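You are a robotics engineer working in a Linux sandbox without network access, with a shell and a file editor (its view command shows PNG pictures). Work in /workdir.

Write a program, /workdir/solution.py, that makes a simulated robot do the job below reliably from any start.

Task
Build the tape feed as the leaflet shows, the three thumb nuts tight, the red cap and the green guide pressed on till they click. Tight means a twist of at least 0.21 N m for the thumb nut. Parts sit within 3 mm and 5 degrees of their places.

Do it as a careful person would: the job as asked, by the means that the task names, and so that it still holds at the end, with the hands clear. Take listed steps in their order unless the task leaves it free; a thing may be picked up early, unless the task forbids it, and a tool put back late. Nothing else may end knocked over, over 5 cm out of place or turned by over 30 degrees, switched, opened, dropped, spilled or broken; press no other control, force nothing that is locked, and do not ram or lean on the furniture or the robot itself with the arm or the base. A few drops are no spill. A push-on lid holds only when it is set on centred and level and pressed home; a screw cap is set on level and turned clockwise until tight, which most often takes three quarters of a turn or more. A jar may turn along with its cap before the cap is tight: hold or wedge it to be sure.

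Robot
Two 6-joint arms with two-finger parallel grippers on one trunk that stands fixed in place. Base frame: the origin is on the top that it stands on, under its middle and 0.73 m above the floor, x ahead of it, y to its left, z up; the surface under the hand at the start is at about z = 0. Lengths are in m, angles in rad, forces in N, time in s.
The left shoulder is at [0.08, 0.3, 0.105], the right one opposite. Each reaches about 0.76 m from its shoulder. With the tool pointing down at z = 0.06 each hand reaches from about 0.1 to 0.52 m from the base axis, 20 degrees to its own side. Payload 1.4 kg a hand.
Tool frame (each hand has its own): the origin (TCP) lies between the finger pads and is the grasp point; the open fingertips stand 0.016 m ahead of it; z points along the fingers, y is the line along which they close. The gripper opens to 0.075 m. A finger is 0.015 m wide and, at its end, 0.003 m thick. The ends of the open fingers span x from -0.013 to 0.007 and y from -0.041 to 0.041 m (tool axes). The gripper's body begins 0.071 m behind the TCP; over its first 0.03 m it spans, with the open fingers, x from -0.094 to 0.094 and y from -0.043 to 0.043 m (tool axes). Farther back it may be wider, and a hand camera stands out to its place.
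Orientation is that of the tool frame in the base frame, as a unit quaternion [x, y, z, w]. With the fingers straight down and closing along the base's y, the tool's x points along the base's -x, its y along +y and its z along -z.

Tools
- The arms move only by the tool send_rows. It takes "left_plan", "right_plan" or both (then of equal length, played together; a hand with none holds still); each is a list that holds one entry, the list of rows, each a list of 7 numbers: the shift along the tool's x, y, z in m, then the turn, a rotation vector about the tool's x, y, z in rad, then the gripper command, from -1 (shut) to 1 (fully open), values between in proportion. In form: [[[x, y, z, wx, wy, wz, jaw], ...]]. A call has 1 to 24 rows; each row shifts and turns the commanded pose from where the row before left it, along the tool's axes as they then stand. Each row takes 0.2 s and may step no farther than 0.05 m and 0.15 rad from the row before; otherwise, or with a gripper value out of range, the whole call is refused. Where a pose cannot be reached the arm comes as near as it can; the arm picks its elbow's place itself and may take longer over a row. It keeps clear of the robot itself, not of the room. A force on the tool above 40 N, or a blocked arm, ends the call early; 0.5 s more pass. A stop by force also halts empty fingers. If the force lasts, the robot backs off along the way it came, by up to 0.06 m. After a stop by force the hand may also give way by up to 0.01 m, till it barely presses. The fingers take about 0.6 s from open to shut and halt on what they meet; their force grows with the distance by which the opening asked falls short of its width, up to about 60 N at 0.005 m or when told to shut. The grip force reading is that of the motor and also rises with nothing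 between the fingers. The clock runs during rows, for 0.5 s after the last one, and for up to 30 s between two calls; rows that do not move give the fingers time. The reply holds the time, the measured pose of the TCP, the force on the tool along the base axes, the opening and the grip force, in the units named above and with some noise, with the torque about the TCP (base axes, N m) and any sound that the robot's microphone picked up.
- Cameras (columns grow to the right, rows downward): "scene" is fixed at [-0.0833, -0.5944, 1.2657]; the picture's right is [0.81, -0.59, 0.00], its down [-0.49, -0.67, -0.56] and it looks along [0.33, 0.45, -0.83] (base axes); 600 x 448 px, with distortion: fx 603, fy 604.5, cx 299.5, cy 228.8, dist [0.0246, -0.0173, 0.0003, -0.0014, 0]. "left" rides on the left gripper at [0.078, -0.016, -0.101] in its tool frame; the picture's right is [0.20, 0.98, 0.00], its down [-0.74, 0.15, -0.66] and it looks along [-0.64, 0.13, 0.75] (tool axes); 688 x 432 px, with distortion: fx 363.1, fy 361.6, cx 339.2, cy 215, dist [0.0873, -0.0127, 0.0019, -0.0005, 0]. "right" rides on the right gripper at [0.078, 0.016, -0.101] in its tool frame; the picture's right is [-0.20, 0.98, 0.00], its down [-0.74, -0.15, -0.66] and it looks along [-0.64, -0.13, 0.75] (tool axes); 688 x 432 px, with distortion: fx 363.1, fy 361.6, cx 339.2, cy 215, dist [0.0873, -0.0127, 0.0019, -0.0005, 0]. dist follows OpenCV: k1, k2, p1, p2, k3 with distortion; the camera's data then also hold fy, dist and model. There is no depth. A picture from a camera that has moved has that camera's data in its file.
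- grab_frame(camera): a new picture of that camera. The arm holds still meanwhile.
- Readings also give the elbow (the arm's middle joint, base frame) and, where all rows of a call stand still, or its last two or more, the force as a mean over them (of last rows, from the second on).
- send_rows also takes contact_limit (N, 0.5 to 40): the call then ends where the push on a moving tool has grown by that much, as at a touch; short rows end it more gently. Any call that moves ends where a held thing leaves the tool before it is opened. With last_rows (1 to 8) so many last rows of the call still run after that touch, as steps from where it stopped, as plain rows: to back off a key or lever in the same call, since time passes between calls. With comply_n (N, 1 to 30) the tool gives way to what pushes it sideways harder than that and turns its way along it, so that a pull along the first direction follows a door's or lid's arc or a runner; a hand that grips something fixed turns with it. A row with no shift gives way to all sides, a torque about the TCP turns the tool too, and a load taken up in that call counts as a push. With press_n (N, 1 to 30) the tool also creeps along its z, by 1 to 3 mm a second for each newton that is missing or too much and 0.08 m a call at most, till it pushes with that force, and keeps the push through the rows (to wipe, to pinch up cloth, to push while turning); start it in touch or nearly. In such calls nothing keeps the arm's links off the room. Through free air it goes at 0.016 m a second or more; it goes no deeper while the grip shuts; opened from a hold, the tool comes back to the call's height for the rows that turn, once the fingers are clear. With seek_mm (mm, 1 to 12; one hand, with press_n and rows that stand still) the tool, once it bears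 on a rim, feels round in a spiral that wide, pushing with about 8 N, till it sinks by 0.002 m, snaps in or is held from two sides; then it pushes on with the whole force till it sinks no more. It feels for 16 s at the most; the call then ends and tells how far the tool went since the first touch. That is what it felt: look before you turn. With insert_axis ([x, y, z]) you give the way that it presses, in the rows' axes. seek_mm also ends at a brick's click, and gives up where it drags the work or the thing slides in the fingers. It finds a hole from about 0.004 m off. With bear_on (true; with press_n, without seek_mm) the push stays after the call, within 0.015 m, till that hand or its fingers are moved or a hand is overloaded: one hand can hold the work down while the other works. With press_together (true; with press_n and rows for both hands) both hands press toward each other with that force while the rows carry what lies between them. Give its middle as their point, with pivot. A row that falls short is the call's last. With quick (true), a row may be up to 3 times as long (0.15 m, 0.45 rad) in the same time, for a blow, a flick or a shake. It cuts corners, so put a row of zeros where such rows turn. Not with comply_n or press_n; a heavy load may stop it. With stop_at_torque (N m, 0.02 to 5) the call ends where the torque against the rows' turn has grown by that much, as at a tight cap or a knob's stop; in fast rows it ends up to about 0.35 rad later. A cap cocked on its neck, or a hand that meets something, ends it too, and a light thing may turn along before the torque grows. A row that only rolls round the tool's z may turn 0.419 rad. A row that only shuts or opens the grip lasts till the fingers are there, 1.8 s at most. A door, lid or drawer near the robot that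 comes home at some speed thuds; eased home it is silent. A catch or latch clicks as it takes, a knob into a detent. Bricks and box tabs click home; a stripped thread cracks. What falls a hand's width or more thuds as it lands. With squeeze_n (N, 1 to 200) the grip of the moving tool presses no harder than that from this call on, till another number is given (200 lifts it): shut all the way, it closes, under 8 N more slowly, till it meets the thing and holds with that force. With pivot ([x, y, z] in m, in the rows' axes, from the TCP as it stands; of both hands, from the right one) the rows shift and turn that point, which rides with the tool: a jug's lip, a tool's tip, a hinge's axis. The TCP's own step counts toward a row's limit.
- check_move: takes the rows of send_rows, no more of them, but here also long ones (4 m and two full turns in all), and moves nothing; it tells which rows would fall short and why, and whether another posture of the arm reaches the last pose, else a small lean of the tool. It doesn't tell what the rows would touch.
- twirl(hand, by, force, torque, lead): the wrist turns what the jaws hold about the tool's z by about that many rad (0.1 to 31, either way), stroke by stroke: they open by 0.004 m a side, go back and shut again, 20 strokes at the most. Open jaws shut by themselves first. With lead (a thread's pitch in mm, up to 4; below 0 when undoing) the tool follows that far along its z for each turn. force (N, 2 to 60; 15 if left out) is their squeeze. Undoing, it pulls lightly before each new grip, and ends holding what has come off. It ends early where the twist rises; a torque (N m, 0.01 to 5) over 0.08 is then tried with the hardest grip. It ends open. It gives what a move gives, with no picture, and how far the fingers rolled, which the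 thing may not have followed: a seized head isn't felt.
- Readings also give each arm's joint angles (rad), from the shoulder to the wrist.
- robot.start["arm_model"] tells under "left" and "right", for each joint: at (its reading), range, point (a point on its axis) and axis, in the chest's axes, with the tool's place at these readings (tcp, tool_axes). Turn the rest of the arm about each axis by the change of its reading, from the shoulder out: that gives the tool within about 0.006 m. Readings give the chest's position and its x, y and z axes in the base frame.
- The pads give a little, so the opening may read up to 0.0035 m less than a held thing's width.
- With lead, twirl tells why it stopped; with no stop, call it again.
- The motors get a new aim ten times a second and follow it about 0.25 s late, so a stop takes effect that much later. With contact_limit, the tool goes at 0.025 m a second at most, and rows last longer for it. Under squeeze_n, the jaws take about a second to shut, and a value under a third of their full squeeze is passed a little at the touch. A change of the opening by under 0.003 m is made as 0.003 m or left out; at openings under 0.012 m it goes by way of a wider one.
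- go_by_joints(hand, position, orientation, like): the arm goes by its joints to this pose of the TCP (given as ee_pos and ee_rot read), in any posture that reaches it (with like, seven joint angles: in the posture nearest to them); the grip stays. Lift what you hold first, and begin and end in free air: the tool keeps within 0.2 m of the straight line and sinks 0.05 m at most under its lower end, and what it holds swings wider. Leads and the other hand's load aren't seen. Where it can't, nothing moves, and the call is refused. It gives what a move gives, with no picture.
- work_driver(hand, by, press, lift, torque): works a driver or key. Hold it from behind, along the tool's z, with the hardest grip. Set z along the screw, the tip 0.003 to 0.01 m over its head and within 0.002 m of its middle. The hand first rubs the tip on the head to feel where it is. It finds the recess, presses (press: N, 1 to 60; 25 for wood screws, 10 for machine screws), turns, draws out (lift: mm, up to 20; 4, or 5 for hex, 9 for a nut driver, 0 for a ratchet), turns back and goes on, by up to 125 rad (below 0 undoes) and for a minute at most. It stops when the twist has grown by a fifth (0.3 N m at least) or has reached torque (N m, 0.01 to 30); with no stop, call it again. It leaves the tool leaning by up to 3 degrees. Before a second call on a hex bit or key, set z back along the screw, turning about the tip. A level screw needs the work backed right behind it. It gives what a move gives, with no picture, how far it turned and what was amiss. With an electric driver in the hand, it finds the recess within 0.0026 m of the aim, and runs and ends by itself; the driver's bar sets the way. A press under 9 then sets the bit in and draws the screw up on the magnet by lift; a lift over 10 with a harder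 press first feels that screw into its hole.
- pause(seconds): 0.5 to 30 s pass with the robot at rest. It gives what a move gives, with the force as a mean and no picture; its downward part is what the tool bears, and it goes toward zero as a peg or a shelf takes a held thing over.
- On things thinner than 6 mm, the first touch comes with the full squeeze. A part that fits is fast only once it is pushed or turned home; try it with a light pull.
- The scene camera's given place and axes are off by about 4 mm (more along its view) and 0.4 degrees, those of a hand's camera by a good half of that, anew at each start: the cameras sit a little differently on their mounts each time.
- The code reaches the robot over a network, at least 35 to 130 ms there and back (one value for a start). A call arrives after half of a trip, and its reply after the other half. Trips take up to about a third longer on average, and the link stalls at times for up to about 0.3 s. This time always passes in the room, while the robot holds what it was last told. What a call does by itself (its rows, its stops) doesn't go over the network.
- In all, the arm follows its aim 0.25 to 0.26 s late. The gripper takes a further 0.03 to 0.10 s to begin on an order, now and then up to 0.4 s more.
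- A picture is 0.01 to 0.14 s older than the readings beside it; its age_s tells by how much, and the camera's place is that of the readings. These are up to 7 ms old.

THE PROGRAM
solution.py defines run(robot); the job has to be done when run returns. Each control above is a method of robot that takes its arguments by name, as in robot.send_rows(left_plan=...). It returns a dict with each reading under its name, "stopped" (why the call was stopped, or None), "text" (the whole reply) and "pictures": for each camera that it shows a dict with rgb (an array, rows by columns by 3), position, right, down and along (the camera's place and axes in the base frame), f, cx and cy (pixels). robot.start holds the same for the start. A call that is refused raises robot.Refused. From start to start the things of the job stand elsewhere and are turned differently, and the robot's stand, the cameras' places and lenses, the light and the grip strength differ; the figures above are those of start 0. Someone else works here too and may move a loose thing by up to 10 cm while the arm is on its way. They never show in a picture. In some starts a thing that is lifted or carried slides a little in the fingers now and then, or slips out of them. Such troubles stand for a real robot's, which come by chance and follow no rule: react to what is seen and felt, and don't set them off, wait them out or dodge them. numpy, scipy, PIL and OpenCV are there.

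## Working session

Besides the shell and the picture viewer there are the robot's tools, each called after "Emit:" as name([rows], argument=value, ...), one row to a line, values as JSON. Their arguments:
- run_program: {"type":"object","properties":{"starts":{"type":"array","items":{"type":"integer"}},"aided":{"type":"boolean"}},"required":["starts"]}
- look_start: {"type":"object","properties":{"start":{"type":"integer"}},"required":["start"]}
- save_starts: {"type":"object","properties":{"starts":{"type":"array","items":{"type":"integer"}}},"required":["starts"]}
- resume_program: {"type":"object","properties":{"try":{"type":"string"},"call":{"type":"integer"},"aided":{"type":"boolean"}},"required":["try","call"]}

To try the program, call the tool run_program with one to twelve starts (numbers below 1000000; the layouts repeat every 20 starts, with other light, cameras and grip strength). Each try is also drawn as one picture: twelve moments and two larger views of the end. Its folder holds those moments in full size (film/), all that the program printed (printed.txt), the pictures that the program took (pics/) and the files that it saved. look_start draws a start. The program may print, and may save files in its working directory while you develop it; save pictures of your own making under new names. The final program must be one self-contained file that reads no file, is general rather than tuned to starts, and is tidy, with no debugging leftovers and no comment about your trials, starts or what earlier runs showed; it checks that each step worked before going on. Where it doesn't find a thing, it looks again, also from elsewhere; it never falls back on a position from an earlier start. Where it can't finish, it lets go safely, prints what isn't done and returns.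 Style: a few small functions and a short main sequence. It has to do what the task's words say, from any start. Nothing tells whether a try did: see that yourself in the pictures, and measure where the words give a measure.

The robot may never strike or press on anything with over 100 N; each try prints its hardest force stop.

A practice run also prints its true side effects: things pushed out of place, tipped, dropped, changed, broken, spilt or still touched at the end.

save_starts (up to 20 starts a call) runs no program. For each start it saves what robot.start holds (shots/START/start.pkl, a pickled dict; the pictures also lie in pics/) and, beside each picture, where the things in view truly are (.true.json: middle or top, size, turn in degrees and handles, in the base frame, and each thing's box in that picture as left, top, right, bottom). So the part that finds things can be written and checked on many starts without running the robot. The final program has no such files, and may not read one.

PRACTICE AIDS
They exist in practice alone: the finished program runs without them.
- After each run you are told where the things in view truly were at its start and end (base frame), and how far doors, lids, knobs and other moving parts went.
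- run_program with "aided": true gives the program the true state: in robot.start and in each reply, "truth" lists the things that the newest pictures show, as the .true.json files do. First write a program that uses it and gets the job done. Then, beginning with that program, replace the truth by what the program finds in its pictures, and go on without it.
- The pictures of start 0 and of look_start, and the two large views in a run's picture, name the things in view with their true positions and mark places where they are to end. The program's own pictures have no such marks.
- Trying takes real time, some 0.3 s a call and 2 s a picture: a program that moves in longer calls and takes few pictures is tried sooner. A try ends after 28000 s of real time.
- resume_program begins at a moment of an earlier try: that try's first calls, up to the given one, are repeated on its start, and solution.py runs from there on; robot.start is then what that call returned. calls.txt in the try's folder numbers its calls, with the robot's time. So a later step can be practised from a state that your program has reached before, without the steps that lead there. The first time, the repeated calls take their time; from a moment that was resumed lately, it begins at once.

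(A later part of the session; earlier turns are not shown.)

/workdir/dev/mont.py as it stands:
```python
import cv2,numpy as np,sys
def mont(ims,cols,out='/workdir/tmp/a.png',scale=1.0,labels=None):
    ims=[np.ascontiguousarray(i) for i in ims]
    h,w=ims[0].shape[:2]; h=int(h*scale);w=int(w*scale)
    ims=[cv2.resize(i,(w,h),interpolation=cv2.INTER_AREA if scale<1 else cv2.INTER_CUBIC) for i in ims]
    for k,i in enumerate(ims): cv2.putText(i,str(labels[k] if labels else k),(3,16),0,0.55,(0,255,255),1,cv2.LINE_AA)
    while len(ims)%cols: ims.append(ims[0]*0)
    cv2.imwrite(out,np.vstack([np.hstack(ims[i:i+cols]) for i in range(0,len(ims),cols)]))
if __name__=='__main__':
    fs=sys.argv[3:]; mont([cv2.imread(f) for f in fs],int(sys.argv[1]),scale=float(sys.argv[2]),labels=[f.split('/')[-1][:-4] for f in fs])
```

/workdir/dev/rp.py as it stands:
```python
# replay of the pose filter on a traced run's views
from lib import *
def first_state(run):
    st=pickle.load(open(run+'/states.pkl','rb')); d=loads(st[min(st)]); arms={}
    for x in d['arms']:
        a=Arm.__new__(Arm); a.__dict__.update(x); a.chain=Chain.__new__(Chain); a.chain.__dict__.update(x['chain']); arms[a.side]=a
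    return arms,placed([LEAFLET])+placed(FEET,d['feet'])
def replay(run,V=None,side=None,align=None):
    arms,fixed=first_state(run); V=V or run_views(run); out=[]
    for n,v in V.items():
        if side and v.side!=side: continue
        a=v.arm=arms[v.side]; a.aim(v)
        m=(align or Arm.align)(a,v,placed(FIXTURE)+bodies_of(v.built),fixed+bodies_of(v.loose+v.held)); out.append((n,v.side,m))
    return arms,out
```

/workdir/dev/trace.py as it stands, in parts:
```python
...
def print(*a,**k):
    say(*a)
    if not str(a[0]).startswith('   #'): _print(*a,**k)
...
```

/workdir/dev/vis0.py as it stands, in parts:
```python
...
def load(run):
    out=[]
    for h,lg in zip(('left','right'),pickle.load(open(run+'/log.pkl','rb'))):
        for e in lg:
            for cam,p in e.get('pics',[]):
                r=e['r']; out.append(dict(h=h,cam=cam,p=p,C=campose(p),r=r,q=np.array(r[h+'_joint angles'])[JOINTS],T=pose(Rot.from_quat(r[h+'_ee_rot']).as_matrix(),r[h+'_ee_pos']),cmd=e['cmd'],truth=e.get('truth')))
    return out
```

```bash
cd /workdir; for s in 61 79 76; do echo "== $s"; grep -n -B14 "Trying anew" runs/026_start$s/log.txt | cut -c1-220 | head -90; done
```

```text
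== 61
219-  #385 thread True
220-   #399 send_rows {'stopped': 'stopped in row 5 (left hand): the torque grew by the amount asked; the commanded pose is now the measured one'}
221-  #408 twist_home False [0.04, 0.06, 0.1, 0.07, -0.01, 0.06]
222-   #412 send_rows {'stopped': 'stopped in row 5 (left hand): the torque grew by the amount asked; the commanded pose is now the measured one'}
223-  #421 twist_home False [0.05, 0.04, 0.08, 0.04, 0.02, 0.08]
224-   #423 send_rows {'stopped': 'stopped in row 5 (left hand): the torque grew by the amount asked; the commanded pose is now the measured one'}
225-  #432 twist_home False [0.05, 0.06, 0.06, 0.06, 0.03, 0.05]
226-   #434 send_rows {'stopped': 'stopped in row 7 (left hand): the torque grew by the amount asked; the commanded pose is now the measured one'}
227-  #443 twist_home False [0.06, 0.02, 0.03, 0.0, 0.04, 0.01]
228-   #445 send_rows {'stopped': 'stopped in row 7 (left hand): the torque grew by the amount asked; the commanded pose is now the measured one'}
229-  #454 twist_home False [0.03, 0.03, 0.04, -0.02, 0.05, 0.03]
230-  #454 tight False 0.03
231-  #457 align [-0.4 -0.  -0.  -0.2  0.1 -0.7] sup 0.80 len 1712
232-  #457 seat [0.2 0.3 0.6] lean 1.7 sup 0.91 est-true [0.2 0.3 0.6] tilt 2/0
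233:Trying anew: the thumb nut is not home.
--
293-     settle x1 [-0.   1.1  0.9] bias [ 1.2  1.1 -0.7  0.8  1.1  0. ]
294-  #595 gripped: w 14.7 hold-nominal [ 0.  -3.4 -0.6]
295-  #600 align [-0.   0.1 -1.   1.3  1.  -1.1] sup 0.76 len 4309
296-     in hand [-0.9 -0.  -1.4] [ 0.  -0.2  0. ] sup 0.71 true?
297-     settle x2 [-0.1  0.1  0.2] bias [-0.5  0.6 -1.1 -3.3 -3.   1.7]
298-  #603 lower to 1.8 [0.4 0.4 3.2] F [-0.2, -0.2, 0.1] w 14.7
299-  #604 align [ 0.2  0.1 -0.3  0.2  0.3 -0.7] sup 0.70 len 4076
300-     in hand [-1.   0.  -1.1] [-0.   0.2 -0. ] sup 0.71 true?
301-  #606 press (28,) {} None [-1.  -1.1 -3. ] F [-0.9, 1.8, 1.6]
302-  #609 align [-0.   0.2 -0.2 -0.3  0.2  0.2] sup 0.77 len 4113
303-  #609 seat [ 0.1 -0.   2.9] lean 0.2 sup 0.68 true?
304-  #610 PEER [-11. -48.  75.] 10
305-  #613 align [ 0.1 -0.5  0.   1.5 -0.5  2. ] sup 0.78 len 2645
306-  #613 seat [ 0.5 -0.2  1.9] lean 0.2 sup 1.00 true?
307:Trying anew: the red cap is not home.
== 79
240-  #442 lower to 0.0 [ 1.1 -0.7 -0.2] F [-0.9, 0.1, -0.9] w 27.7
241-#444 t926 wall1423 thumb nut cost 0.1 left at [-130.  -40.] yaw 15 lean 0 lift 0.0 op 45 sl 0.62 | at [ 0. 22.] yaw 75 lean 0 lift 0.0 op 36 sl 0.34  
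242-  #447 align [-0.1  0.8  0.7 -2.8 -1.1 -2.7] sup 0.57 len 2300
243-  close: moved [ 0.3 -1.1 -0. ] score 0.92 lift 0.0 op 45 est-true [-0.7  0.9 -0. ] tilt 0/0
244-     settle x1 [0.6 1.1 0. ] bias [ 2.4 -0.2  0.1 -0.9  0.1  0.8]
245-  #450 gripped: w 27.7 hold-nominal [ 1.   0.3 -0.3]
246-  #454 align [-0.9  1.2  0.5 -1.6  1.1  0.9] sup 0.87 len 1803
247-     in hand [ 0.6  0.1 -0.1] [ 0.   0.9 -0. ] sup 0.88 est-true [-0.3  0.7  0. ] tilt 1/1
248-     settle x3 [ 0.5 -0.1 -0. ] bias [-0.  -0.1 -1.9  0.4 -2.6 -3. ]
249-  #458 lower to 3.0 [-0.9 -0.1  3.9] F [1.0, 0.2, 2.9] w 27.7
250-  #461 thread True
251-   #479 send_rows {'stopped': 'stopped in row 12 (left hand): the held thing left the tool; the commanded pose is now the measured one'}
252-  #483 align [-0.7 -0.8  0.2  3.   1.5  1.4] sup 0.80 len 1896
253-  #483 seat [ 0.2  0.5 -0.6] lean 1.2 sup 0.84 est-true [ 0.2  0.5 -0.6] tilt 1/0
254:Trying anew: the thumb nut is not home.
255-#484 t1058 wall1678 thumb nut cost 4.0 right at [ 136. -208.] yaw -90 lean 7 lift 0.0 op 45 sl 0.09 | at [-130. -220.] yaw -45 lean 7 lift 0.0 op 36 sl 0.54 SPARE 
256-  #490 align [-0.   0.4 -0.2 -1.7  0.5  0.2] sup 0.70 len 346
257:Trying anew: the thumb nut does not lie as expected.
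258-#490 t1076 wall1694 thumb nut cost 0.4 left at [ 0. 22.] yaw 75 lean 1 lift 0.0 op 45 sl 0.35 | at [ 0. 22.] yaw 75 lean 0 lift 0.0 op 45 sl 0.34  MOUNTED
259-  #495 align [ 0.8  0.5  0.3 -0.7  0.7  1.9] sup 0.84 len 2040
260-  close: moved [0. 0. 0.] score 0.84 lift 0.0 op 45 est-true [ 0.2  0.5 -0.6] tilt 1/0
261-     settle x1 [ 0.3 -0.7 -2.2] bias [-0.6 -2.7 -1.5  2.4  0.6  0.2]
262-  #498 gripped: w 27.7 hold-nominal [-0.1 -0.4  0.2]
263-  #502 twist_home True [0.25, 0.39]
264-  #502 tight True 0.39
265-  #505 align [-0.3  0.4 -0.1 -0.2 -0.   0.2] sup 0.82 len 1959
266-  #505 seat [-0.1  0.2  0.3] lean 1.5 sup 0.89 est-true [-0.1  0.2  0.3] tilt 2/0
267-#506 t1105 wall1734 thumb nut cost 0.9 left at [ 135. -210.] yaw 73 lean 27 lift 0.0 op 45 sl 0.16 | at [   0. -118.] yaw 60 lean 0 lift 0.0 op 36 sl 0.26  
268-  #509 align [ 0.5  3.8  3.3 -1.8 -7.8  9.4] sup 0.66 len 1110
269:Trying anew: the thumb nut does not lie as expected.
== 76
253-  #499 align [ 1.8  0.5  0.4 -2.2  2.9 -0.3] sup 0.93 len 168
254-  close: moved [ 0.7  1.2 -0.1] score 0.72 lift 0.0 op 42 true?
255-     settle x1 [ 0.4  1.4 -0.5] bias [ 1.1 -0.6  0.5  0.5 -1.6 -0.5]
256-  #502 gripped: w 24.9 hold-nominal [-0.  -0.7  0. ]
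257-  #506 align [ 0.  -0.6 -0.5  1.8  0.5 -0.6] sup 0.54 len 1196
258-     in hand [-1.6 -0.5  1.8] [ 0.6 -1.8  0.7] sup 0.57 true?
259-     settle x1 [-0.7 -1.2 -0.8] bias [-1.6  0.6 -0.8 -0.8 -3.   0.8]
260-  #508 lower to 0.0 [-1.2 -2.2 -1.8] F [0.0, 1.1, -1.0] w 24.9
261-#510 t1204 wall1789 green guide cost 2.3 right at [ -50. -220.] yaw 150 lean 38 lift 0.0 op 42 sl 0.54 | at [   0. -152.] yaw 90 lean 52 lift 0.0 op 33 sl 0.63  
262-  #513 align [-0.3 -0.1 -0.4  0.8 -0.  -0.7] sup 0.54 len 1716
263-  close: moved [-1.2 -2.4 -0.2] score 0.77 lift 0.2 op 42 true?
264-     settle x1 [ 0.5 -0.2 -0.5] bias [-1.4 -0.5  0.3  0.2 -1.3 -3. ]
265-  #516 gripped: w 24.6 hold-nominal [-0.  -1.1 -0.1]
266-   #519 send_rows {'stopped': 'stopped in row 4 (right hand): the held thing left the tool; the commanded pose is now the measured one'}
267:Trying anew: stopped in row 4 (right hand): the held thing left the tool; the commanded pose is now the measured one.
268:Trying anew: the green guide is not in the fingers.
--
290-  #558 align [ 0.1 -0.2 -0.1  0.1  0.2 -0.2] sup 0.51 len 1348
291-     in hand [ 0.4  0.  -0.3] [ 0.1  1.2 -0.1] sup 0.66 true?
292-     settle x2 [-0.3 -0.2 -0.6] bias [-1.5 -0.5 -2.7  1.4 -1.8 -0.9]
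293-     settle x1 [0.1 0.6 1.5] bias [-0.3  1.8 -2.1  1.1 -0.8  1.6]
294-  #563 SPIRAL True [-0.4  4.5 -6.6]
295-  #564 align [-0.   0.1  0.4 -0.4 -0.2 -0.1] sup 0.60 len 1300
296-     in hand [ 0.2 -0.  -0. ] [ 0.   1.3 -0.1] sup 0.64 true?
297-  #568 align [-0.2  0.1 -0.2  0.1 -0.  -0. ] sup 0.52 len 1374
298-     in hand [ 0.3  0.  -0.1] [ 0.2  1.1 -0.1] sup 0.66 true?
299-     settle x1 [ 0.1 -0.4 -0.1] bias [-0.8 -0.  -0.7  0.6 -0.9 -0.3]
300-     settle x2 [ 0.7  0.3 -0.3] bias [-1.2  0.4 -0.3 -1.4  1.2 -0.1]
301-  #573 SPIRAL True [-0.5  3.3 -3. ]
302-  #574 align [ 0.1  0.3  0.2 -0.5 -0.  -0.1] sup 0.57 len 1270
303-     in hand [ 0.3  0.  -0.2] [0.1 1.2 0. ] sup 0.65 true?
304:Trying anew: the green guide does not go on.
```

```bash
cd /workdir; echo "== 77"; tail -40 runs/026_start77/log.txt | cut -c1-220; cat dev/calls.py dev/t36.py dev/sv.py dev/lib.py
```

```text
== 77
  #562 align [ 0.   0.1  0.2  0.5  0.1 -0.9] sup 0.91 len 180
Trying anew: there is no way to the green guide.
  #562 PEER [  49.4 -425.6   18. ] 20
  #565 align [-0.4 -0.1 -0.5  0.2 -0.8  0.1] sup 0.87 len 184
Trying anew: there is no way to the green guide.
  #565 PEER [  48.9 -425.6   18.1] 0
  #568 align [-0.1 -0.6  0.3  1.3  0.   0.7] sup 1.00 len 184
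Trying anew: there is no way to the green guide.
  #568 PEER [  49.6 -425.6   18.1] 35
  #571 align [ 0.   0.1  0.2  0.2 -0.  -0.4] sup 0.91 len 180
Trying anew: there is no way to the green guide.
  #571 PEER [  49.6 -425.9   17.8] 20
  #574 align [-0.1 -0.2 -0.4  0.2 -0.4  0.4] sup 0.87 len 184
Trying anew: there is no way to the green guide.
  #574 PEER [  48.9 -425.7   18.1] 0
  #577 align [ 0.1 -0.5  0.4  1.5  0.5  0.4] sup 1.00 len 184
Trying anew: there is no way to the green guide.
  #577 PEER [  49.7 -425.6   18.1] 35
  #580 align [-0.1 -0.   0.2  0.6 -0.2 -0.7] sup 0.91 len 180
Trying anew: there is no way to the green guide.
  #580 PEER [  49.7 -425.6   18.1] 20
  #583 align [-0.2 -0.3 -0.4  0.7 -0.2 -0.3] sup 0.87 len 184
Trying anew: there is no way to the green guide.
  #583 PEER [  49.  -425.5   18.1] 0
  #586 align [-0.1 -0.3  0.5  0.  -0.1  1.3] sup 1.00 len 180
Trying anew: there is no way to the green guide.
  #586 PEER [  49.5 -425.7   17.9] 35
  #589 align [ 0.   0.   0.2  0.6  0.1 -0.8] sup 0.93 len 176
Trying anew: there is no way to the green guide.
  #589 PEER [  49.4 -425.9   17.7] 20
  #592 align [-0.1  0.1 -0.3 -0.2 -0.  -0.1] sup 0.87 len 180
Trying anew: there is no way to the green guide.
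  #592 PEER [  49.1 -425.9   17.7] 0
  #595 align [ 0.1 -0.2  0.5  0.4  0.4  0.3] sup 1.00 len 180
Trying anew: there is no way to the green guide.
  #595 PEER [  49.7 -425.7   17.7] 35
  #598 align [0.1 0.  0.2 0.  0.1 0. ] sup 0.91 len 180
Trying anew: there is no way to the green guide.
Not built in: green guide.
cpu 246 wall 2120
# usage: calls.py run a b : one line per call
import pickle,sys,glob,numpy as np
run=glob.glob('/workdir/runs/'+sys.argv[1]+'*')[0]
s,log=pickle.load(open(run+'/rec.pkl','rb')); T=[0]+[float(l.split()[1]) for l in open(run+'/calls.txt') if l[0].isdigit()]
off=len(T)-1-len(log)
for n in range(int(sys.argv[2]),min(int(sys.argv[3]),len(T))):
    nm,k,r=log[n-1-off]; side=k.get('hand') or k.get('camera') or ('left' if 'left_plan' in k else 'right')
    x='' if nm=='grab_frame' or isinstance(r,str) else '%s w%.1f F%s tz%.2f %s %s'%(np.round(np.array(r[side+'_ee_pos'])*1000,1),r[side+'_width']*1000,r[side+'_wrist_force'],r[side+'_torque'][2],r.get('heard') or '',(r['stopped'] or '')[:70])
    print(n,'%.1f'%(T[n]-T[n-1]),nm[:4],side[0],len(k.get(side+'_plan',[[]])[0]),{a:b for a,b in k.items() if 'plan' not in a and a not in('like','orientation','position','hand','camera','insert_axis')} or '',x)
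from rp import *
run=glob.glob('/workdir/runs/'+sys.argv[1]+'*')[0]
start,log=pickle.load(open(run+'/rec.pkl','rb'))
for n in map(int,sys.argv[2:]):
    nm,kw,r=log[n-1]; s='right' if 'right_plan' in kw or kw.get('hand')=='right' else 'left'
    print(n,nm,r[s+'_joint angles'],[k for k in r if 'reach' in k or 'short' in k]); 
    if nm=='send_rows': print(np.array(kw[s+'_plan'][0])*1000)
# usage: sv.py run half scale n n n ...  -> tmp/a.png crops round the tool's pad (half=0: whole picture)
from lib import *
run=glob.glob('/workdir/runs/'+sys.argv[1]+'*')[0]; half=int(sys.argv[2]); sc=float(sys.argv[3]); ns=[int(a) for a in sys.argv[4:]]
V=run_views(run,ns); ims=[]
for n in ns:
    v=V[n]; allb=placed(FIXTURE)+bodies_of(v.built)
    im=overlay(v,allb if not os.environ.get('NO') else [],bodies_of(v.held+v.loose),scale=sc,col=(255,255,0),gamma=.7)
    if not os.environ.get('NO'): overlay(v,bodies_of(v.held+v.loose),allb,scale=sc,im=im)
    if half: im=crop(v,im,(v.tool@pose((0,0,float(os.environ.get('Z',.025)))))[:3,3],half,sc).copy()
    cv2.putText(im,str(n),(5,20),0,.7,(0,0,255),2); ims.append(im)
cols=max(1,min(len(ims),1500//ims[0].shape[1]))
while len(ims)%cols: ims.append(np.zeros_like(ims[0]))
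cv2.imwrite('/workdir/tmp/a.png',np.vstack([np.hstack(ims[i:i+cols]) for i in range(0,len(ims),cols)]))
import glob,pickle,sys,json,os,time
sys.path.insert(0,'/workdir/dev')
for _f in sorted(glob.glob('/workdir/dev/src/*.py')): exec(compile(open(_f).read(),_f,'exec'))
from mont import mont
np.set_printoptions(precision=2,suppress=True,linewidth=200)
def overlay(view,bodies,blockers=(),scale=2,im=None,col=(255,0,255),gamma=.8):
    if im is None: im=cv2.resize((255*(np.clip(view.rgb,0,255)/255)**gamma).astype(np.uint8)[...,::-1],None,fx=scale,fy=scale,interpolation=cv2.INTER_CUBIC)
    if bodies:
        pts=view.outline(bodies,blockers)[0]
        for u in view.project(pts): cv2.circle(im,tuple(int(16*((a+.5)*scale-.5)) for a in u),12,col,-1,cv2.LINE_AA,4)
    return im
def crop(view,im,point,half=60,scale=2):
    u=(view.project(np.array(point,float))*scale).astype(int); h=int(half*scale); im=cv2.copyMakeBorder(im,h,h,h,h,cv2.BORDER_CONSTANT); u=np.clip(u,0,np.array(im.shape[1::-1])-2*h)
    return im[u[1]:u[1]+2*h,u[0]:u[0]+2*h]
def picture(run,n,cam,meta):
    f=sorted(glob.glob(f'{run}/pics/*_{cam}.png'))
    for x in f:
        j=json.load(open(x[:-3]+'json'))
        if np.allclose(j['position'],meta['position'],atol=1e-9) and np.allclose(j['right'],meta['right'],atol=1e-9) and abs(j.get('age_s',0)-meta.get('age_s',0))<1e-9:
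            return dict(meta,rgb=cv2.imread(x)[...,::-1].copy())
    raise KeyError((n,cam))
class EndOfLog(Exception): pass
class Replay:
    class Refused(Exception): pass
    def __init__(s,run):
        s.run=run; s.start,s.log=pickle.load(open(run+'/rec.pkl','rb')); s.n=0
    def __getattr__(s,name):
        def call(**kw):
            if s.n>=len(s.log): raise EndOfLog()
            nm,k0,r=s.log[s.n]; s.n+=1
            if nm!=name: raise EndOfLog(f'diverged at {s.n}: {name} vs {nm}')
            if isinstance(r,str): raise s.Refused(r)
            if name=='grab_frame': r=dict(r,pictures={c:picture(s.run,s.n,c,m) for c,m in r['pictures'].items()})
            return r
        return call
    def truth(s):
        out=[]
        for r in [s.start]+[l[2] for l in s.log if not isinstance(l[2],str)]:
            for t in r.get('truth') or []:
                if not any(o['name']==t['name'] and norm(np.subtract(o['centre'],t['centre']))<.005 for o in out): out.append(t)
        return out
def logged_views(run):
    """arms, [(arm, view)] from a recorded run, without running the program."""
    rb=Replay(run); arms={h:Arm(rb,h) for h in('left','right')}; out=[]
    while rb.n<len(rb.log):
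        name,kw,r=rb.log[rb.n]
        if name=='grab_frame': a=arms[kw['camera']]; v=a.snap(); v.n=rb.n; out.append((a,v)); continue
        rb.n+=1
        if isinstance(r,str): continue
        for h,a in arms.items():
            a.note(r)
            if name=='go_by_joints' and kw['hand']==h: a.command=a.chain.joints(pose(kw['position'],Rotation.from_quat(kw['orientation']).as_matrix()))
            elif name=='send_rows' and h+'_plan' in kw:
                T=a.chain.forward(a.command)
                for row in kw[h+'_plan'][0]: T=T@step(np.array(row[:6]))
                a.command=a.chain.joints(T)
                if np.abs(a.command-a.q).max()>.04: a.command=a.q
    return rb,arms,out
SURVEYS=sorted(['/workdir/runs/010_start21']+glob.glob('/workdir/runs/01[12]_*'),key=lambda r:r[-2:])
def survey_data(n):
    F,F0,V,T=pickle.load(open(f'/workdir/tmp/survey{n}.pkl','rb'))
    for v in V: v.rgb=v.rgb.astype(np.float32)
    return F,F0,V,T
import io
class _U(pickle.Unpickler):
    def find_class(s,m,n): return globals()[n] if n in('Bench','Arm','Chain','Part','Solid','Match','Seat') else super().find_class(m,n)
    def persistent_load(s,p): return {k.name:k for k in KINDS+[RUBBER]}[p[1]] if p[0]=='k' else LEAFLET if p[0]=='l' else None
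def loads(b): return _U(io.BytesIO(b)).load()
def run_views(run,which=None):
    """{call number: View} of a traced run, with .loose/.built/.held parts"""
    start,log=pickle.load(open(run+'/rec.pkl','rb')); out={}
    metas=[(r['pictures'],) for n,k,r in log if n=='grab_frame']
    for b in pickle.load(open(run+'/views.pkl','rb')):
        d=loads(b)
        if which is not None and d['n'] not in which: continue
        meta=next(m[d['side']] for m, in metas if d['side'] in m and norm(np.array(m[d['side']]['position'])-(d['read'] if d['read'].ndim==1 else d['read'][:3,3]))<1e-9)
        v=View(picture(run,d['n'],d['side'],meta),d['gain']); v.camera,v.tool,v.width,v.posture,v.side,v.n=d['camera'],d['tool'],d['width'],d['posture'],d['side'],d['n']
        v.hand=fingers(v.width,v.tool)
        for k in('loose','built','held'): setattr(v,k,[Part(*x) for x in d[k]])
        out[d['n']]=v
    return out
```

```bash
cd /workdir/dev; export OMP_NUM_THREADS=1 OPENBLAS_NUM_THREADS=1; grep -n "thread\|tight\|twist_home\|stopped" ../runs/026_start72/log.txt | cut -c1-170 | head -70
```

```text
205:  #332 thread True
206:   #346 send_rows {'stopped': 'stopped in row 15 (left hand): the torque grew by the amount asked; the commanded pose is now the measured one'}
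207:  #355 twist_home False [0.01, 0.04, 0.02, 0.07, 0.0, 0.04]
208:   #357 send_rows {'stopped': 'stopped in row 17 (left hand): the torque grew by the amount asked; the commanded pose is now the measured one'}
209:  #366 twist_home False [0.07, 0.07, 0.08, 0.05, 0.07, 0.05]
210:   #368 send_rows {'stopped': 'stopped in row 14 (left hand): the held thing left the tool; the commanded pose is now the measured one'}
219:   #380 send_rows {'stopped': 'stopped in row 6 (left hand): the held thing left the tool; the commanded pose is now the measured one'}
220:Trying anew: stopped in row 6 (left hand): the held thing left the tool; the commanded pose is now the measured one.
229:  #396 twist_home True [0.25, 0.5]
230:  #396 tight True 0.5
238:   #408 send_rows {'stopped': 'stopped in row 5 (left hand): the held thing left the tool; the commanded pose is now the measured one'}
239:Trying anew: stopped in row 5 (left hand): the held thing left the tool; the commanded pose is now the measured one.
253:  #432 thread True
254:   #436 send_rows {'stopped': 'stopped in row 5 (left hand): the torque grew by the amount asked; the commanded pose is now the measured one'}
255:  #445 twist_home False [0.02, 0.03, 0.08, 0.04, 0.0, 0.01]
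256:   #449 send_rows {'stopped': 'stopped in row 4 (left hand): the torque grew by the amount asked; the commanded pose is now the measured one'}
257:  #458 twist_home False [-0.04, 0.07, 0.07, 0.01, 0.01, 0.04]
258:   #460 send_rows {'stopped': 'stopped in row 5 (left hand): the torque grew by the amount asked; the commanded pose is now the measured one'}
259:  #469 twist_home False [0.01, 0.1, 0.06, 0.05, 0.06, 0.05]
260:   #477 send_rows {'stopped': 'stopped in row 5 (left hand): the torque grew by the amount asked; the commanded pose is now the measured one'}
261:  #486 twist_home False [0.09, 0.0, 0.04, 0.04, 0.0, 0.06]
262:   #488 send_rows {'stopped': 'stopped in row 6 (left hand): the torque grew by the amount asked; the commanded pose is now the measured one'}
263:  #497 twist_home False [0.07, 0.03, 0.01, 0.04, 0.07, 0.04]
264:   #499 send_rows {'stopped': 'stopped in row 5 (left hand): the torque grew by the amount asked; the commanded pose is now the measured one'}
265:  #508 twist_home False [0.05, 0.11, 0.07, 0.03, 0.03, 0.02]
266:  #508 tight False 0.02
280:  #534 thread True
281:   #536 send_rows {'stopped': 'stopped in row 5 (right hand): the torque grew by the amount asked; the commanded pose is now the measured one'}
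282:  #545 twist_home False [0.09, 0.03, 0.06, 0.07, 0.01, 0.05]
283:   #551 send_rows {'stopped': 'stopped in row 5 (right hand): the torque grew by the amount asked; the commanded pose is now the measured one'}
284:  #560 twist_home False [0.08, 0.01, 0.03, 0.02, 0.06, 0.01]
285:   #564 send_rows {'stopped': 'stopped in row 3 (right hand): the torque grew by the amount asked; the commanded pose is now the measured one'}
286:  #573 twist_home False [0.05, 0.09, 0.05, 0.06, 0.03, 0.09]
287:   #575 send_rows {'stopped': 'stopped in row 7 (right hand): the torque grew by the amount asked; the commanded pose is now the measured one'}
288:  #584 twist_home False [0.09, 0.05, 0.04, 0.04, 0.08, 0.03]
289:   #586 send_rows {'stopped': 'stopped in row 6 (right hand): the torque grew by the amount asked; the commanded pose is now the measured one'}
290:  #595 twist_home False [0.04, 0.04, 0.03, 0.07, 0.06, 0.05]
291:   #597 send_rows {'stopped': 'stopped in row 7 (right hand): the torque grew by the amount asked; the commanded pose is now the measured one'}
292:  #606 twist_home False [0.1, 0.05, 0.05, 0.09, 0.06, 0.08]
293:   #608 send_rows {'stopped': 'stopped in row 9 (right hand): the torque grew by the amount asked; the commanded pose is now the measured one'}
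294:  #617 twist_home False [0.02, 0.05, 0.08, 0.05, 0.05, 0.06]
295:  #617 tight False 0.06
307:  #643 twist_home False [0.02, 0.02, 0.02, -0.03, -0.01, 0.07]
308:   #645 send_rows {'stopped': 'stopped in row 5 (left hand): the torque grew by the amount asked; the commanded pose is now the measured one'}
309:  #654 twist_home False [0.04, 0.06, 0.04, 0.06, 0.07, 0.08]
310:   #656 send_rows {'stopped': 'stopped in row 5 (left hand): the torque grew by the amount asked; the commanded pose is now the measured one'}
311:  #665 twist_home False [0.05, 0.07, 0.08, 0.04, 0.02, 0.03]
312:   #667 send_rows {'stopped': 'stopped in row 4 (left hand): the torque grew by the amount asked; the commanded pose is now the measured one'}
313:  #676 twist_home False [0.04, 0.04, 0.06, 0.03, 0.02, 0.09]
314:   #680 send_rows {'stopped': 'stopped in row 5 (left hand): the torque grew by the amount asked; the commanded pose is now the measured one'}
315:  #689 twist_home False [0.06, 0.08, 0.06, 0.05, -0.01, 0.01]
316:   #693 send_rows {'stopped': 'stopped in row 5 (left hand): the torque grew by the amount asked; the commanded pose is now the measured one'}
317:  #702 twist_home False [-0.01, 0.05, 0.09, 0.04, 0.0, 0.07]
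318:   #704 send_rows {'stopped': 'stopped in row 17 (left hand): the held thing left the tool; the commanded pose is now the measured one'}
327:  #726 twist_home False [0.09, 0.08, 0.07, 0.08, 0.07, 0.07]
328:   #732 send_rows {'stopped': 'stopped in row 5 (right hand): the torque grew by the amount asked; the commanded pose is now the measured one'}
329:  #741 twist_home False [0.0, 0.03, 0.09, 0.06, 0.05, 0.05]
330:   #745 send_rows {'stopped': 'stopped in row 5 (right hand): the torque grew by the amount asked; the commanded pose is now the measured one'}
331:  #754 twist_home False [0.07, 0.02, 0.03, 0.05, 0.07, 0.07]
332:   #756 send_rows {'stopped': 'stopped in row 7 (right hand): the torque grew by the amount asked; the commanded pose is now the measured one'}
333:  #766 twist_home False [0.07, 0.04, 0.08, 0.08, 0.09, 0.07, 0.04]
334:   #768 send_rows {'stopped': 'stopped in row 8 (right hand): the torque grew by the amount asked; the commanded pose is now the measured one'}
335:  #777 twist_home False [0.07, 0.05, 0.05, 0.06, 0.09, 0.01]
336:   #779 send_rows {'stopped': 'stopped in row 6 (right hand): the torque grew by the amount asked; the commanded pose is now the measured one'}
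337:  #784 twist_home True [0.28, 0.44]
338:  #784 tight True 0.44
```

```bash
cd /workdir/dev; export OMP_NUM_THREADS=1 OPENBLAS_NUM_THREADS=1; python3 calls.py 026_start79 458 484; python3 calls.py 026_start61 382 425
```

```text
458 2.0 send l 7  [334.1 164.8  95.7] w27.7 F[1.0, 0.2, 2.9] tz0.00  
459 5.4 send l 24 {'quick': False} [335.3 164.1  93.3] w27.7 F[3.2, -3.0, 5.3] tz0.04  
460 2.6 send l 10 {'quick': False} [335.  163.8  92.9] w27.7 F[0.6, -0.4, 2.7] tz-0.01  
461 1.3 send l 4  [334.3 163.9  93.1] w27.7 F[-1.3, 1.0, -6.0] tz-0.02  
462 4.6 send l 19 {'quick': True} [335.1 165.5  88.7] w44.9 F[0.5, 0.4, 0.9] tz-0.03  
463 5.4 send l 17 {'quick': True, 'squeeze_n': 42, 'stop_at_torque': 0.25} [334.1 163.5  85.6] w28.1 F[-1.1, -0.4, 0.7] tz0.06  
464 4.6 send l 19 {'quick': True} [336.3 165.   88.3] w44.9 F[1.8, -1.0, -0.5] tz-0.03  
465 4.9 send l 17 {'quick': True, 'squeeze_n': 42, 'stop_at_torque': 0.25} [334.2 163.3  85. ] w27.7 F[0.9, 0.6, -0.4] tz0.05  
466 4.6 send l 19 {'quick': True} [336.3 165.7  88.6] w44.9 F[1.2, -0.3, 0.8] tz-0.01  
467 5.0 send l 17 {'quick': True, 'squeeze_n': 42, 'stop_at_torque': 0.25} [334.  163.4  85.8] w27.3 F[-0.3, -0.8, -0.3] tz0.03  
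468 4.6 send l 19 {'quick': True} [335.1 164.7  87.9] w45.2 F[0.5, -0.6, 0.4] tz-0.01  
469 5.6 send l 17 {'quick': True, 'squeeze_n': 42, 'stop_at_torque': 0.25} [334.5 163.3  85.1] w27.3 F[0.0, -0.5, 1.1] tz0.01  
470 4.6 send l 19 {'quick': True} [335.5 165.7  88.4] w45.2 F[0.9, -0.3, 0.9] tz-0.02  
471 4.9 send l 17 {'quick': True, 'squeeze_n': 42, 'stop_at_torque': 0.25} [333.9 163.2  85.6] w27.3 F[0.2, -1.7, 0.8] tz0.03  
472 4.6 send l 19 {'quick': True} [334.9 164.9  87.7] w45.2 F[-0.4, 0.9, -0.6] tz-0.05  
473 5.4 send l 17 {'quick': True, 'squeeze_n': 42, 'stop_at_torque': 0.25} [334.6 163.8  84.9] w27.7 F[-0.7, 1.2, 0.2] tz0.08  
474 4.6 send l 19 {'quick': True} [335.4 164.9  88.1] w44.5 F[0.5, -0.1, 0.1] tz0.01  
475 6.1 send l 17 {'quick': True, 'squeeze_n': 42, 'stop_at_torque': 0.25} [334.5 163.6  85. ] w27.7 F[0.7, -0.6, 0.5] tz0.03  
476 4.6 send l 19 {'quick': True} [335.3 165.7  87. ] w44.9 F[1.1, -0.7, -0.1] tz0.02  
477 6.0 send l 17 {'quick': True, 'squeeze_n': 42, 'stop_at_torque': 0.25} [334.2 163.3  83.8] w28.1 F[-0.6, -0.1, 0.4] tz0.02  
478 4.8 send l 19 {'quick': True} [335.8 165.2  88.5] w44.9 F[-1.3, -0.2, 0.1] tz0.04  
479 4.6 send l 17 {'quick': True, 'squeeze_n': 42, 'stop_at_torque': 0.25} [342.1 143.6  84.7] w0.0 F[1.1, -1.2, 0.4] tz-0.07  stopped in row 12 (left hand): the held thing left the tool; the comma
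480 0.8 go_b l 0  [342.2 143.5  84.6] w0.0 F[0.8, -0.4, 0.3] tz0.00  
481 1.6 send l 4  [342.3 143.6  84.6] w35.9 F[0.0, -0.2, -0.5] tz0.01  
482 1.6 send l 5  [342.5 144.4 100.9] w35.9 F[-0.2, -1.1, -0.8] tz0.00  
483 0.0 grab l 0  
382 5.5 send l 24  [335.7 165.5  91.4] w27.2 F[0.6, -0.3, 2.4] tz0.00  
383 5.4 send l 24 {'quick': False} [332.3 168.5  88.3] w27.2 F[1.7, -1.0, 2.6] tz0.03  
384 2.7 send l 10 {'quick': False} [333.8 169.4  87.1] w27.2 F[0.6, -0.1, 1.4] tz0.05  
385 1.4 send l 4  [333.1 169.8  87.8] w27.2 F[0.5, 1.0, -6.5] tz-0.03  
386 4.8 send l 19 {'quick': True} [336.1 167.5  91.2] w45.1 F[-0.5, -0.1, -0.7] tz0.02  
387 4.6 send l 17 {'quick': True, 'squeeze_n': 42, 'stop_at_torque': 0.25} [332.7 168.7  86.8] w27.5 F[1.0, 0.1, 0.5] tz-0.02  
388 4.7 send l 19 {'quick': True} [336.7 167.8  90.8] w44.5 F[1.1, -0.3, 0.8] tz0.00  
389 5.9 send l 17 {'quick': True, 'squeeze_n': 42, 'stop_at_torque': 0.25} [332.3 168.7  86.3] w27.8 F[1.5, -0.8, 0.1] tz0.04  
390 4.7 send l 19 {'quick': True} [337.  167.3  90.7] w44.8 F[-0.8, -0.1, -1.0] tz0.01  
391 5.2 send l 17 {'quick': True, 'squeeze_n': 42, 'stop_at_torque': 0.25} [332.4 168.6  86.3] w27.8 F[1.0, 0.0, 0.7] tz0.03  
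392 4.7 send l 19 {'quick': True} [336.4 168.2  91. ] w44.8 F[0.4, 0.0, 0.6] tz0.01  
393 4.7 send l 17 {'quick': True, 'squeeze_n': 42, 'stop_at_torque': 0.25} [332.3 168.8  86.6] w27.8 F[-0.3, 1.1, -0.3] tz-0.01  
394 4.7 send l 19 {'quick': True} [336.8 168.   90.8] w44.8 F[0.5, -0.2, -0.2] tz0.02  
395 5.1 send l 17 {'quick': True, 'squeeze_n': 42, 'stop_at_torque': 0.25} [332.3 169.1  86.5] w27.8 F[0.4, 0.8, -0.7] tz-0.01  
396 4.6 send l 19 {'quick': True} [336.3 167.9  91.1] w44.8 F[0.1, 0.2, 0.0] tz0.02  
397 5.1 send l 17 {'quick': True, 'squeeze_n': 42, 'stop_at_torque': 0.25} [332.6 169.2  86.6] w27.5 F[-0.7, 0.0, 0.5] tz-0.01  
398 4.7 send l 19 {'quick': True} [337.8 167.8  90.8] w45.4 F[1.3, 0.0, 0.7] tz0.01  
399 2.6 send l 17 {'quick': True, 'squeeze_n': 42, 'stop_at_torque': 0.25} [336.3 168.   90.4] w27.2 F[0.9, -0.7, -0.3] tz-0.07  stopped in row 5 (left hand): the torque grew by the amount asked; the
400 0.9 go_b l 0  [336.1 168.   90.3] w27.2 F[-0.7, 1.3, 0.5] tz0.01  
401 2.5 send l 8 {'quick': True} [335.1 167.8  86.6] w45.1 F[-1.2, 1.3, -1.5] tz-0.02  
402 1.7 send l 2 {'squeeze_n': 60} [336.  167.7  86.7] w27.2 F[0.4, 0.6, 0.8] tz-0.05  
403 1.3 send l 3  [336.1 168.   86.7] w27.2 F[0.6, -0.6, 0.1] tz0.04  
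404 1.2 send l 3  [336.1 167.9  86.8] w27.2 F[0.0, 1.9, -0.6] tz0.06  
405 1.3 send l 3  [336.  167.8  86.8] w27.2 F[0.5, 0.2, -0.3] tz0.10  
406 1.3 send l 3  [336.  167.5  86.9] w27.2 F[-0.8, -0.4, -0.2] tz0.07  
407 1.2 send l 3  [336.1 167.7  86.9] w27.2 F[0.5, 0.6, -0.1] tz-0.01  
408 1.3 send l 3  [336.4 168.6  86.7] w27.2 F[-1.1, 0.2, -0.1] tz0.06  
409 2.4 send l 8 {'quick': True} [336.6 168.5  86.4] w45.4 F[1.2, 0.1, -0.9] tz0.01  
410 6.3 send l 17 {'quick': True, 'squeeze_n': 42, 'stop_at_torque': 0.25} [331.6 168.1  82.4] w27.8 F[1.1, -0.6, 0.7] tz-0.03  
411 4.7 send l 19 {'quick': True} [336.1 168.2  86.5] w44.8 F[0.5, -0.1, 0.2] tz0.01  
412 3.1 send l 17 {'quick': True, 'squeeze_n': 42, 'stop_at_torque': 0.25} [337.  168.   86.8] w27.8 F[0.8, -0.1, 0.7] tz-0.05  stopped in row 5 (left hand): the torque grew by the amount asked; the
413 0.9 go_b l 0  [336.8 168.1  86.7] w27.8 F[-0.8, 0.8, -0.4] tz0.02  
414 2.7 send l 9 {'quick': True} [336.6 168.5  87.4] w44.8 F[0.2, -0.2, 0.1] tz0.01  
415 1.2 send l 2 {'squeeze_n': 60} [335.7 168.1  87.4] w27.8 F[1.4, -0.4, 1.0] tz-0.02  
416 1.3 send l 3  [335.8 168.4  87.4] w27.8 F[0.7, -0.8, 0.0] tz0.05  
417 1.2 send l 3  [335.8 168.3  87.4] w27.8 F[0.7, -0.3, -0.6] tz0.04  
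418 1.2 send l 3  [335.8 168.2  87.4] w27.8 F[0.8, 0.3, -0.2] tz0.08  
419 1.3 send l 3  [335.8 168.1  87.4] w27.8 F[-0.2, 0.6, 0.7] tz0.04  
420 1.3 send l 3  [336.3 169.2  87.4] w27.8 F[1.2, -0.5, -0.1] tz0.02  
421 1.3 send l 3  [336.2 168.9  87.4] w27.8 F[-1.2, 0.7, -0.5] tz0.08  
422 2.5 send l 8 {'quick': True} [336.7 168.2  86.7] w44.8 F[0.9, 1.1, 0.0] tz-0.03  
423 3.1 send l 17 {'quick': True, 'squeeze_n': 42, 'stop_at_torque': 0.25} [336.6 168.4  86.9] w27.5 F[2.1, -1.1, 0.8] tz-0.02  stopped in row 5 (left hand): the torque grew by the amount asked; the
424 0.9 go_b l 0  [336.6 168.6  86.8] w27.5 F[-0.3, 1.1, -0.5] tz0.08  
```

```bash
cd /workdir; grep -h "twist_home True" runs/02[2-6]*/log.txt | cut -c1-170; grep -h "twist_home False" runs/02[2-6]*/log.txt | awk -F'[][]' '{n=split($2,a,","); if(n>6) print}' | cut -c1-200; grep -c "left the tool" runs/02[2-6]*/log.txt
```

```text
  #359 twist_home True [0.13, 0.18, 0.17, 0.25, 0.17, 0.23, 0.19, 0.28, 0.24, 0.24, 0.29, 0.33, 0.34, 0.3, 0.31, 0.37, 0.4]
  #406 twist_home True [0.1, 0.18, 0.2, 0.44]
  #458 twist_home True [0.16, 0.18, 0.16, 0.27, 0.33, 0.33, 0.4]
  #580 twist_home True [0.24, 0.35, 0.38, 0.42]
  #603 twist_home True [0.16, 0.25, 0.3, 0.28, 0.31, 0.27, 0.35, 0.33, 0.37, 0.38, 0.39]
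  #636 twist_home True [0.18, 0.25, 0.29, 0.33, 0.4]
  #360 twist_home True [0.15, 0.19, 0.17, 0.16, 0.21, 0.21, 0.25, 0.27, 0.3, 0.23, 0.25, 0.29, 0.29, 0.31, 0.36, 0.41]
  #560 twist_home True [0.17, 0.22, 0.24, 0.33, 0.25, 0.31, 0.31, 0.41]
  #588 twist_home True [0.3, 0.48]
  #512 twist_home True [0.18, 0.25, 0.28, 0.34, 0.29, 0.34, 0.4]
  #605 twist_home True [0.24, 0.46]
  #655 twist_home True [0.22, 0.23, 0.29, 0.36, 0.36, 0.39]
  #579 twist_home True [0.08, 0.1, 0.08, 0.09, 0.05, 0.04, 0.05, 0.08, 0.08, 0.08, 0.08, 0.11, 0.12, 0.13, 0.21, 0.22, 0.24, 0.3, 0.37, 0.37, 0.35, 0.48]
  #700 twist_home True [0.23, 0.4]
  #736 twist_home True [0.22, 0.33, 0.38, 0.38, 0.34, 0.31, 0.28, 0.31, 0.47]
  #602 twist_home True [0.17, 0.17, 0.15, 0.19, 0.21, 0.23, 0.25, 0.23, 0.22, 0.28, 0.25, 0.28, 0.29, 0.34, 0.3, 0.33, 0.36, 0.33, 0.39]
  #789 twist_home True [0.27, 0.3, 0.39]
  #392 twist_home True [0.17, 0.19, 0.16, 0.17, 0.14, 0.22, 0.26, 0.19, 0.21, 0.25, 0.38, 0.27, 0.23, 0.32, 0.25, 0.37, 0.32, 0.38, 0.37]
  #439 twist_home True [0.3, 0.31, 0.32, 0.43]
  #522 twist_home True [0.06, 0.07, 0.07, 0.09, 0.08, 0.11, 0.11, 0.18, 0.25, 0.36, 0.29, 0.34, 0.35, 0.41]
  #363 twist_home True [0.24, 0.24, 0.28, 0.29, 0.31, 0.3, 0.31, 0.38, 0.38, 0.38, 0.4]
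  #534 twist_home True [0.1, 0.19, 0.17, 0.22, 0.21, 0.25, 0.28, 0.34, 0.37, 0.49]
  #559 twist_home True [0.25, 0.4]
  #396 twist_home True [0.25, 0.5]
  #784 twist_home True [0.28, 0.44]
  #362 twist_home True [0.16, 0.27, 0.31, 0.36, 0.37, 0.39]
  #413 twist_home True [0.15, 0.24, 0.32, 0.3, 0.37, 0.3, 0.44]
  #462 twist_home True [0.2, 0.25, 0.43]
  #369 twist_home True [0.25, 0.34, 0.29, 0.3, 0.41]
  #422 twist_home True [0.18, 0.4]
  #468 twist_home True [0.26, 0.42]
  #376 twist_home True [0.2, 0.24, 0.28, 0.24, 0.31, 0.31, 0.38, 0.34, 0.35, 0.37, 0.35, 0.34]
  #441 twist_home True [0.24, 0.52]
  #492 twist_home True [0.25, 0.43]
  #373 twist_home True [0.18, 0.2, 0.27, 0.25, 0.27, 0.29, 0.28, 0.34, 0.31, 0.34, 0.35, 0.36, 0.37]
  #419 twist_home True [0.22, 0.41]
  #465 twist_home True [0.3, 0.58]
  #424 twist_home True [0.28, 0.48]
  #502 twist_home True [0.25, 0.39]
  #575 twist_home True [0.23, 0.36, 0.4]
  #450 twist_home False [0.05, 0.11, 0.04, 0.06, 0.05, 0.08, 0.01, 0.05, 0.05, -0.01, 0.07, 0.05, 0.07, 0.07, 0.02, 0.07, 0.07, 0.08, 0.06, 0.05, 0.07, 0.09, 0.08, 0.08, 0.09, 0.08, 0.15, 0.1, 0.1]
  #410 twist_home False [0.02, 0.08, 0.1, 0.05, 0.02, 0.04, 0.04, 0.01, 0.03, 0.01, 0.02, 0.05, -0.02, 0.07, 0.03, 0.04, 0.0, 0.02, 0.06, 0.03, 0.03, 0.05, 0.04, 0.04, -0.01, 0.05, 0.01, 0.04, 0.06]
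  #521 twist_home False [0.03, 0.08, 0.1, 0.05, 0.07, 0.03, 0.05, 0.06, 0.03, 0.03, 0.04, 0.04, 0.08, 0.07, 0.06, 0.07, 0.09, 0.08, 0.08, 0.08, 0.07, 0.06, 0.05, 0.06, 0.07, 0.09, 0.06, 0.03, 0.08]
  #766 twist_home False [0.07, 0.04, 0.08, 0.08, 0.09, 0.07, 0.04]
runs/022_start43/log.txt:2
runs/022_start45/log.txt:0
runs/022_start74/log.txt:0
runs/022_start78/log.txt:16
runs/024_start62/log.txt:0
runs/024_start64/log.txt:0
runs/024_start66/log.txt:0
runs/024_start67/log.txt:0
runs/024_start68/log.txt:2
runs/024_start69/log.txt:1
runs/024_start70/log.txt:2
runs/024_start71/log.txt:0
runs/025_start60/log.txt:0
runs/025_start61/log.txt:0
runs/025_start72/log.txt:0
runs/025_start73/log.txt:0
runs/025_start75/log.txt:0
runs/025_start76/log.txt:0
runs/025_start77/log.txt:0
runs/025_start79/log.txt:0
runs/026_start60/log.txt:4
runs/026_start61/log.txt:0
runs/026_start72/log.txt:6
runs/026_start73/log.txt:0
runs/026_start75/log.txt:0
runs/026_start76/log.txt:2
runs/026_start77/log.txt:0
runs/026_start79/log.txt:1
```

```bash
cd /workdir/dev; export OMP_NUM_THREADS=1 OPENBLAS_NUM_THREADS=1; sed -n 305,325p ../runs/026_start61/log.txt | cut -c1-200; cat > t40.py <<'E'
import pickle,sys,glob,numpy as np
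for run in sorted(glob.glob('/workdir/runs/02[2-9]*')+glob.glob('/workdir/runs/03*')):
    try: s,log=pickle.load(open(run+'/rec.pkl','rb'))
    except Exception: continue
    for i,(nm,k,r) in enumerate(log):
        if 'press_n' in k and not isinstance(r,str):
            side='left' if 'left_plan' in k else 'right'
            p=next(x for n,_,x in log[i-1::-1] if n!='grab_frame')
            print(run[-11:],i+1,k['press_n'],len(k[side+'_plan'][0]),'dt %.1f'%(r['t']-p['t']),np.round((np.array(r[side+'_ee_pos'])-p[side+'_ee_pos'])*1000,1),r[side+'_wrist_force'],r.get('heard'),r['stopped'],[ (a,b) for a,b in r.items() if 'press' in a or 'push' in a])
E
python3 t40.py | cut -c1-260
```

```text
  #613 align [ 0.1 -0.5  0.   1.5 -0.5  2. ] sup 0.78 len 2645
  #613 seat [ 0.5 -0.2  1.9] lean 0.2 sup 1.00 true?
Trying anew: the red cap is not home.
#613 t1366 wall2234 red cap cost 0.5 left at [-10. -48.] yaw -60 lean 8 lift 0.0 op 32 sl 0.41 | at [-11. -48.] yaw -60 lean 8 lift 0.0 op 32 sl 0.42  MOUNTED
  #620 align [-0.2 -0.  -0.   0.  -0.3 -0.2] sup 0.82 len 2588
  close: moved [0. 0. 0.] score 1.00 lift 0.0 op 32 true?
     settle x1 [-0.1  0.1 -0.5] bias [ 0.1 -1.7  1.2 -1.4  0.  -1.3]
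  #623 gripped: w 14.7 hold-nominal [ 0.2 -0.4  0.1]
   #624 send_rows {'heard': 'snap'}
  #625 press (28,) {} None [-0.8  0.7 -1.2] F [-1.7, 0.5, -0.3]
  #628 align [ 0.2  0.1 -0.1 -0.5 -0.  -0.7] sup 0.70 len 2774
  #628 seat [0.2 0.2 1.1] lean 0.2 sup 1.00 true?
The tape feed is built.
cpu 133 wall 2289
022_start43 510 28 10 dt 4.5 [-1.2  0.  -6.4] [-5.1, -13.2, 28.0] None None []
022_start43 531 28 10 dt 3.1 [-2.1  0.7 -4.8] [-2.4, -3.9, 16.0] snap None []
022_start43 547 28 10 dt 2.6 [-0.3 -0.2 -4. ] [-1.0, -0.5, 23.6] snap None []
022_start74 599 28 10 dt 2.9 [-0.7 -0.3 -9.1] [-6.8, -21.0, 23.8] snap None []
022_start74 621 28 10 dt 2.8 [-1.  -0.4 -5.4] [-1.0, 4.2, 24.8] snap None []
024_start62 495 28 10 dt 4.2 [ 0.1 -0.3 -9.7] [-7.0, -16.5, 23.5] snap None []
024_start62 515 28 10 dt 3.1 [-1.1  0.9 -4.6] [-5.1, 0.0, 19.8] snap None []
024_start64 677 28 10 dt 4.2 [ 0.8  0.6 -9.7] [-6.1, -15.9, 22.5] snap None []
024_start64 699 28 10 dt 3.6 [-0.2 -1.  -6.6] [-2.8, -3.2, 17.6] snap None []
024_start66 629 28 10 dt 3.2 [-0.4 -0.6 -8.3] [-8.4, -18.4, 24.0] snap None []
024_start66 656 28 10 dt 3.7 [-0.1 -1.  -4.3] [-1.1, -2.1, 19.5] snap None []
024_start68 702 28 10 dt 4.1 [ 0.1 -1.1 -5.1] [-8.5, -21.3, 25.7] None None []
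024_start68 723 28 10 dt 3.0 [-0.9 -0.4 -8.1] [0.3, -0.5, 20.0] snap None []
024_start68 739 28 10 dt 2.7 [-0.4 -0.3 -4.2] [0.1, 2.1, 19.1] snap None []
024_start71 565 28 10 dt 4.3 [-0.1 -0.6 -8.2] [-6.1, -17.4, 24.1] snap None []
024_start71 585 28 10 dt 3.1 [-1.   0.7 -4.2] [-1.3, -1.6, 17.1] snap None []
026_start61 584 28 10 dt 4.6 [ 0.1 -0.1 -7.2] [-7.4, -17.9, 23.0] snap None []
026_start61 605 28 10 dt 3.0 [-0.7 -0.3 -7.3] [-6.8, -2.7, 10.2] None None []
026_start61 624 28 10 dt 2.7 [-1.4 -0.5 -3.3] [-1.3, 1.7, 24.0] snap None []
026_start73 493 28 10 dt 4.3 [-0.6 -0.2 -8.3] [-7.6, -17.4, 23.9] snap None []
026_start73 514 28 10 dt 3.1 [-1.4  0.7 -3.9] [-2.4, -4.5, 19.2] snap None []
026_start75 493 28 10 dt 3.0 [-0.6 -0.5 -8.8] [-7.5, -18.9, 26.4] snap None []
026_start75 516 28 10 dt 3.8 [-0.1 -0.5 -5.5] [-1.3, -1.9, 18.4] snap None []
026_start76 600 28 10 dt 3.3 [-1.1  0.2 -6.1] [-1.4, -3.1, 20.9] snap None []
026_start76 649 28 10 dt 3.8 [-1.3 -1.3 -9.7] [-9.1, -18.9, 22.2] snap None []
026_start77 545 28 10 dt 3.1 [-1.1  0.1 -4.4] [0.2, -4.8, 18.7] snap None []
026_start79 613 28 10 dt 3.4 [ 0.5 -0.2 -7.4] [-6.7, -17.3, 23.4] snap None []
026_start79 635 28 10 dt 2.9 [-0.9  0.1 -4.4] [-2.3, -3.8, 17.2] snap None []
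```

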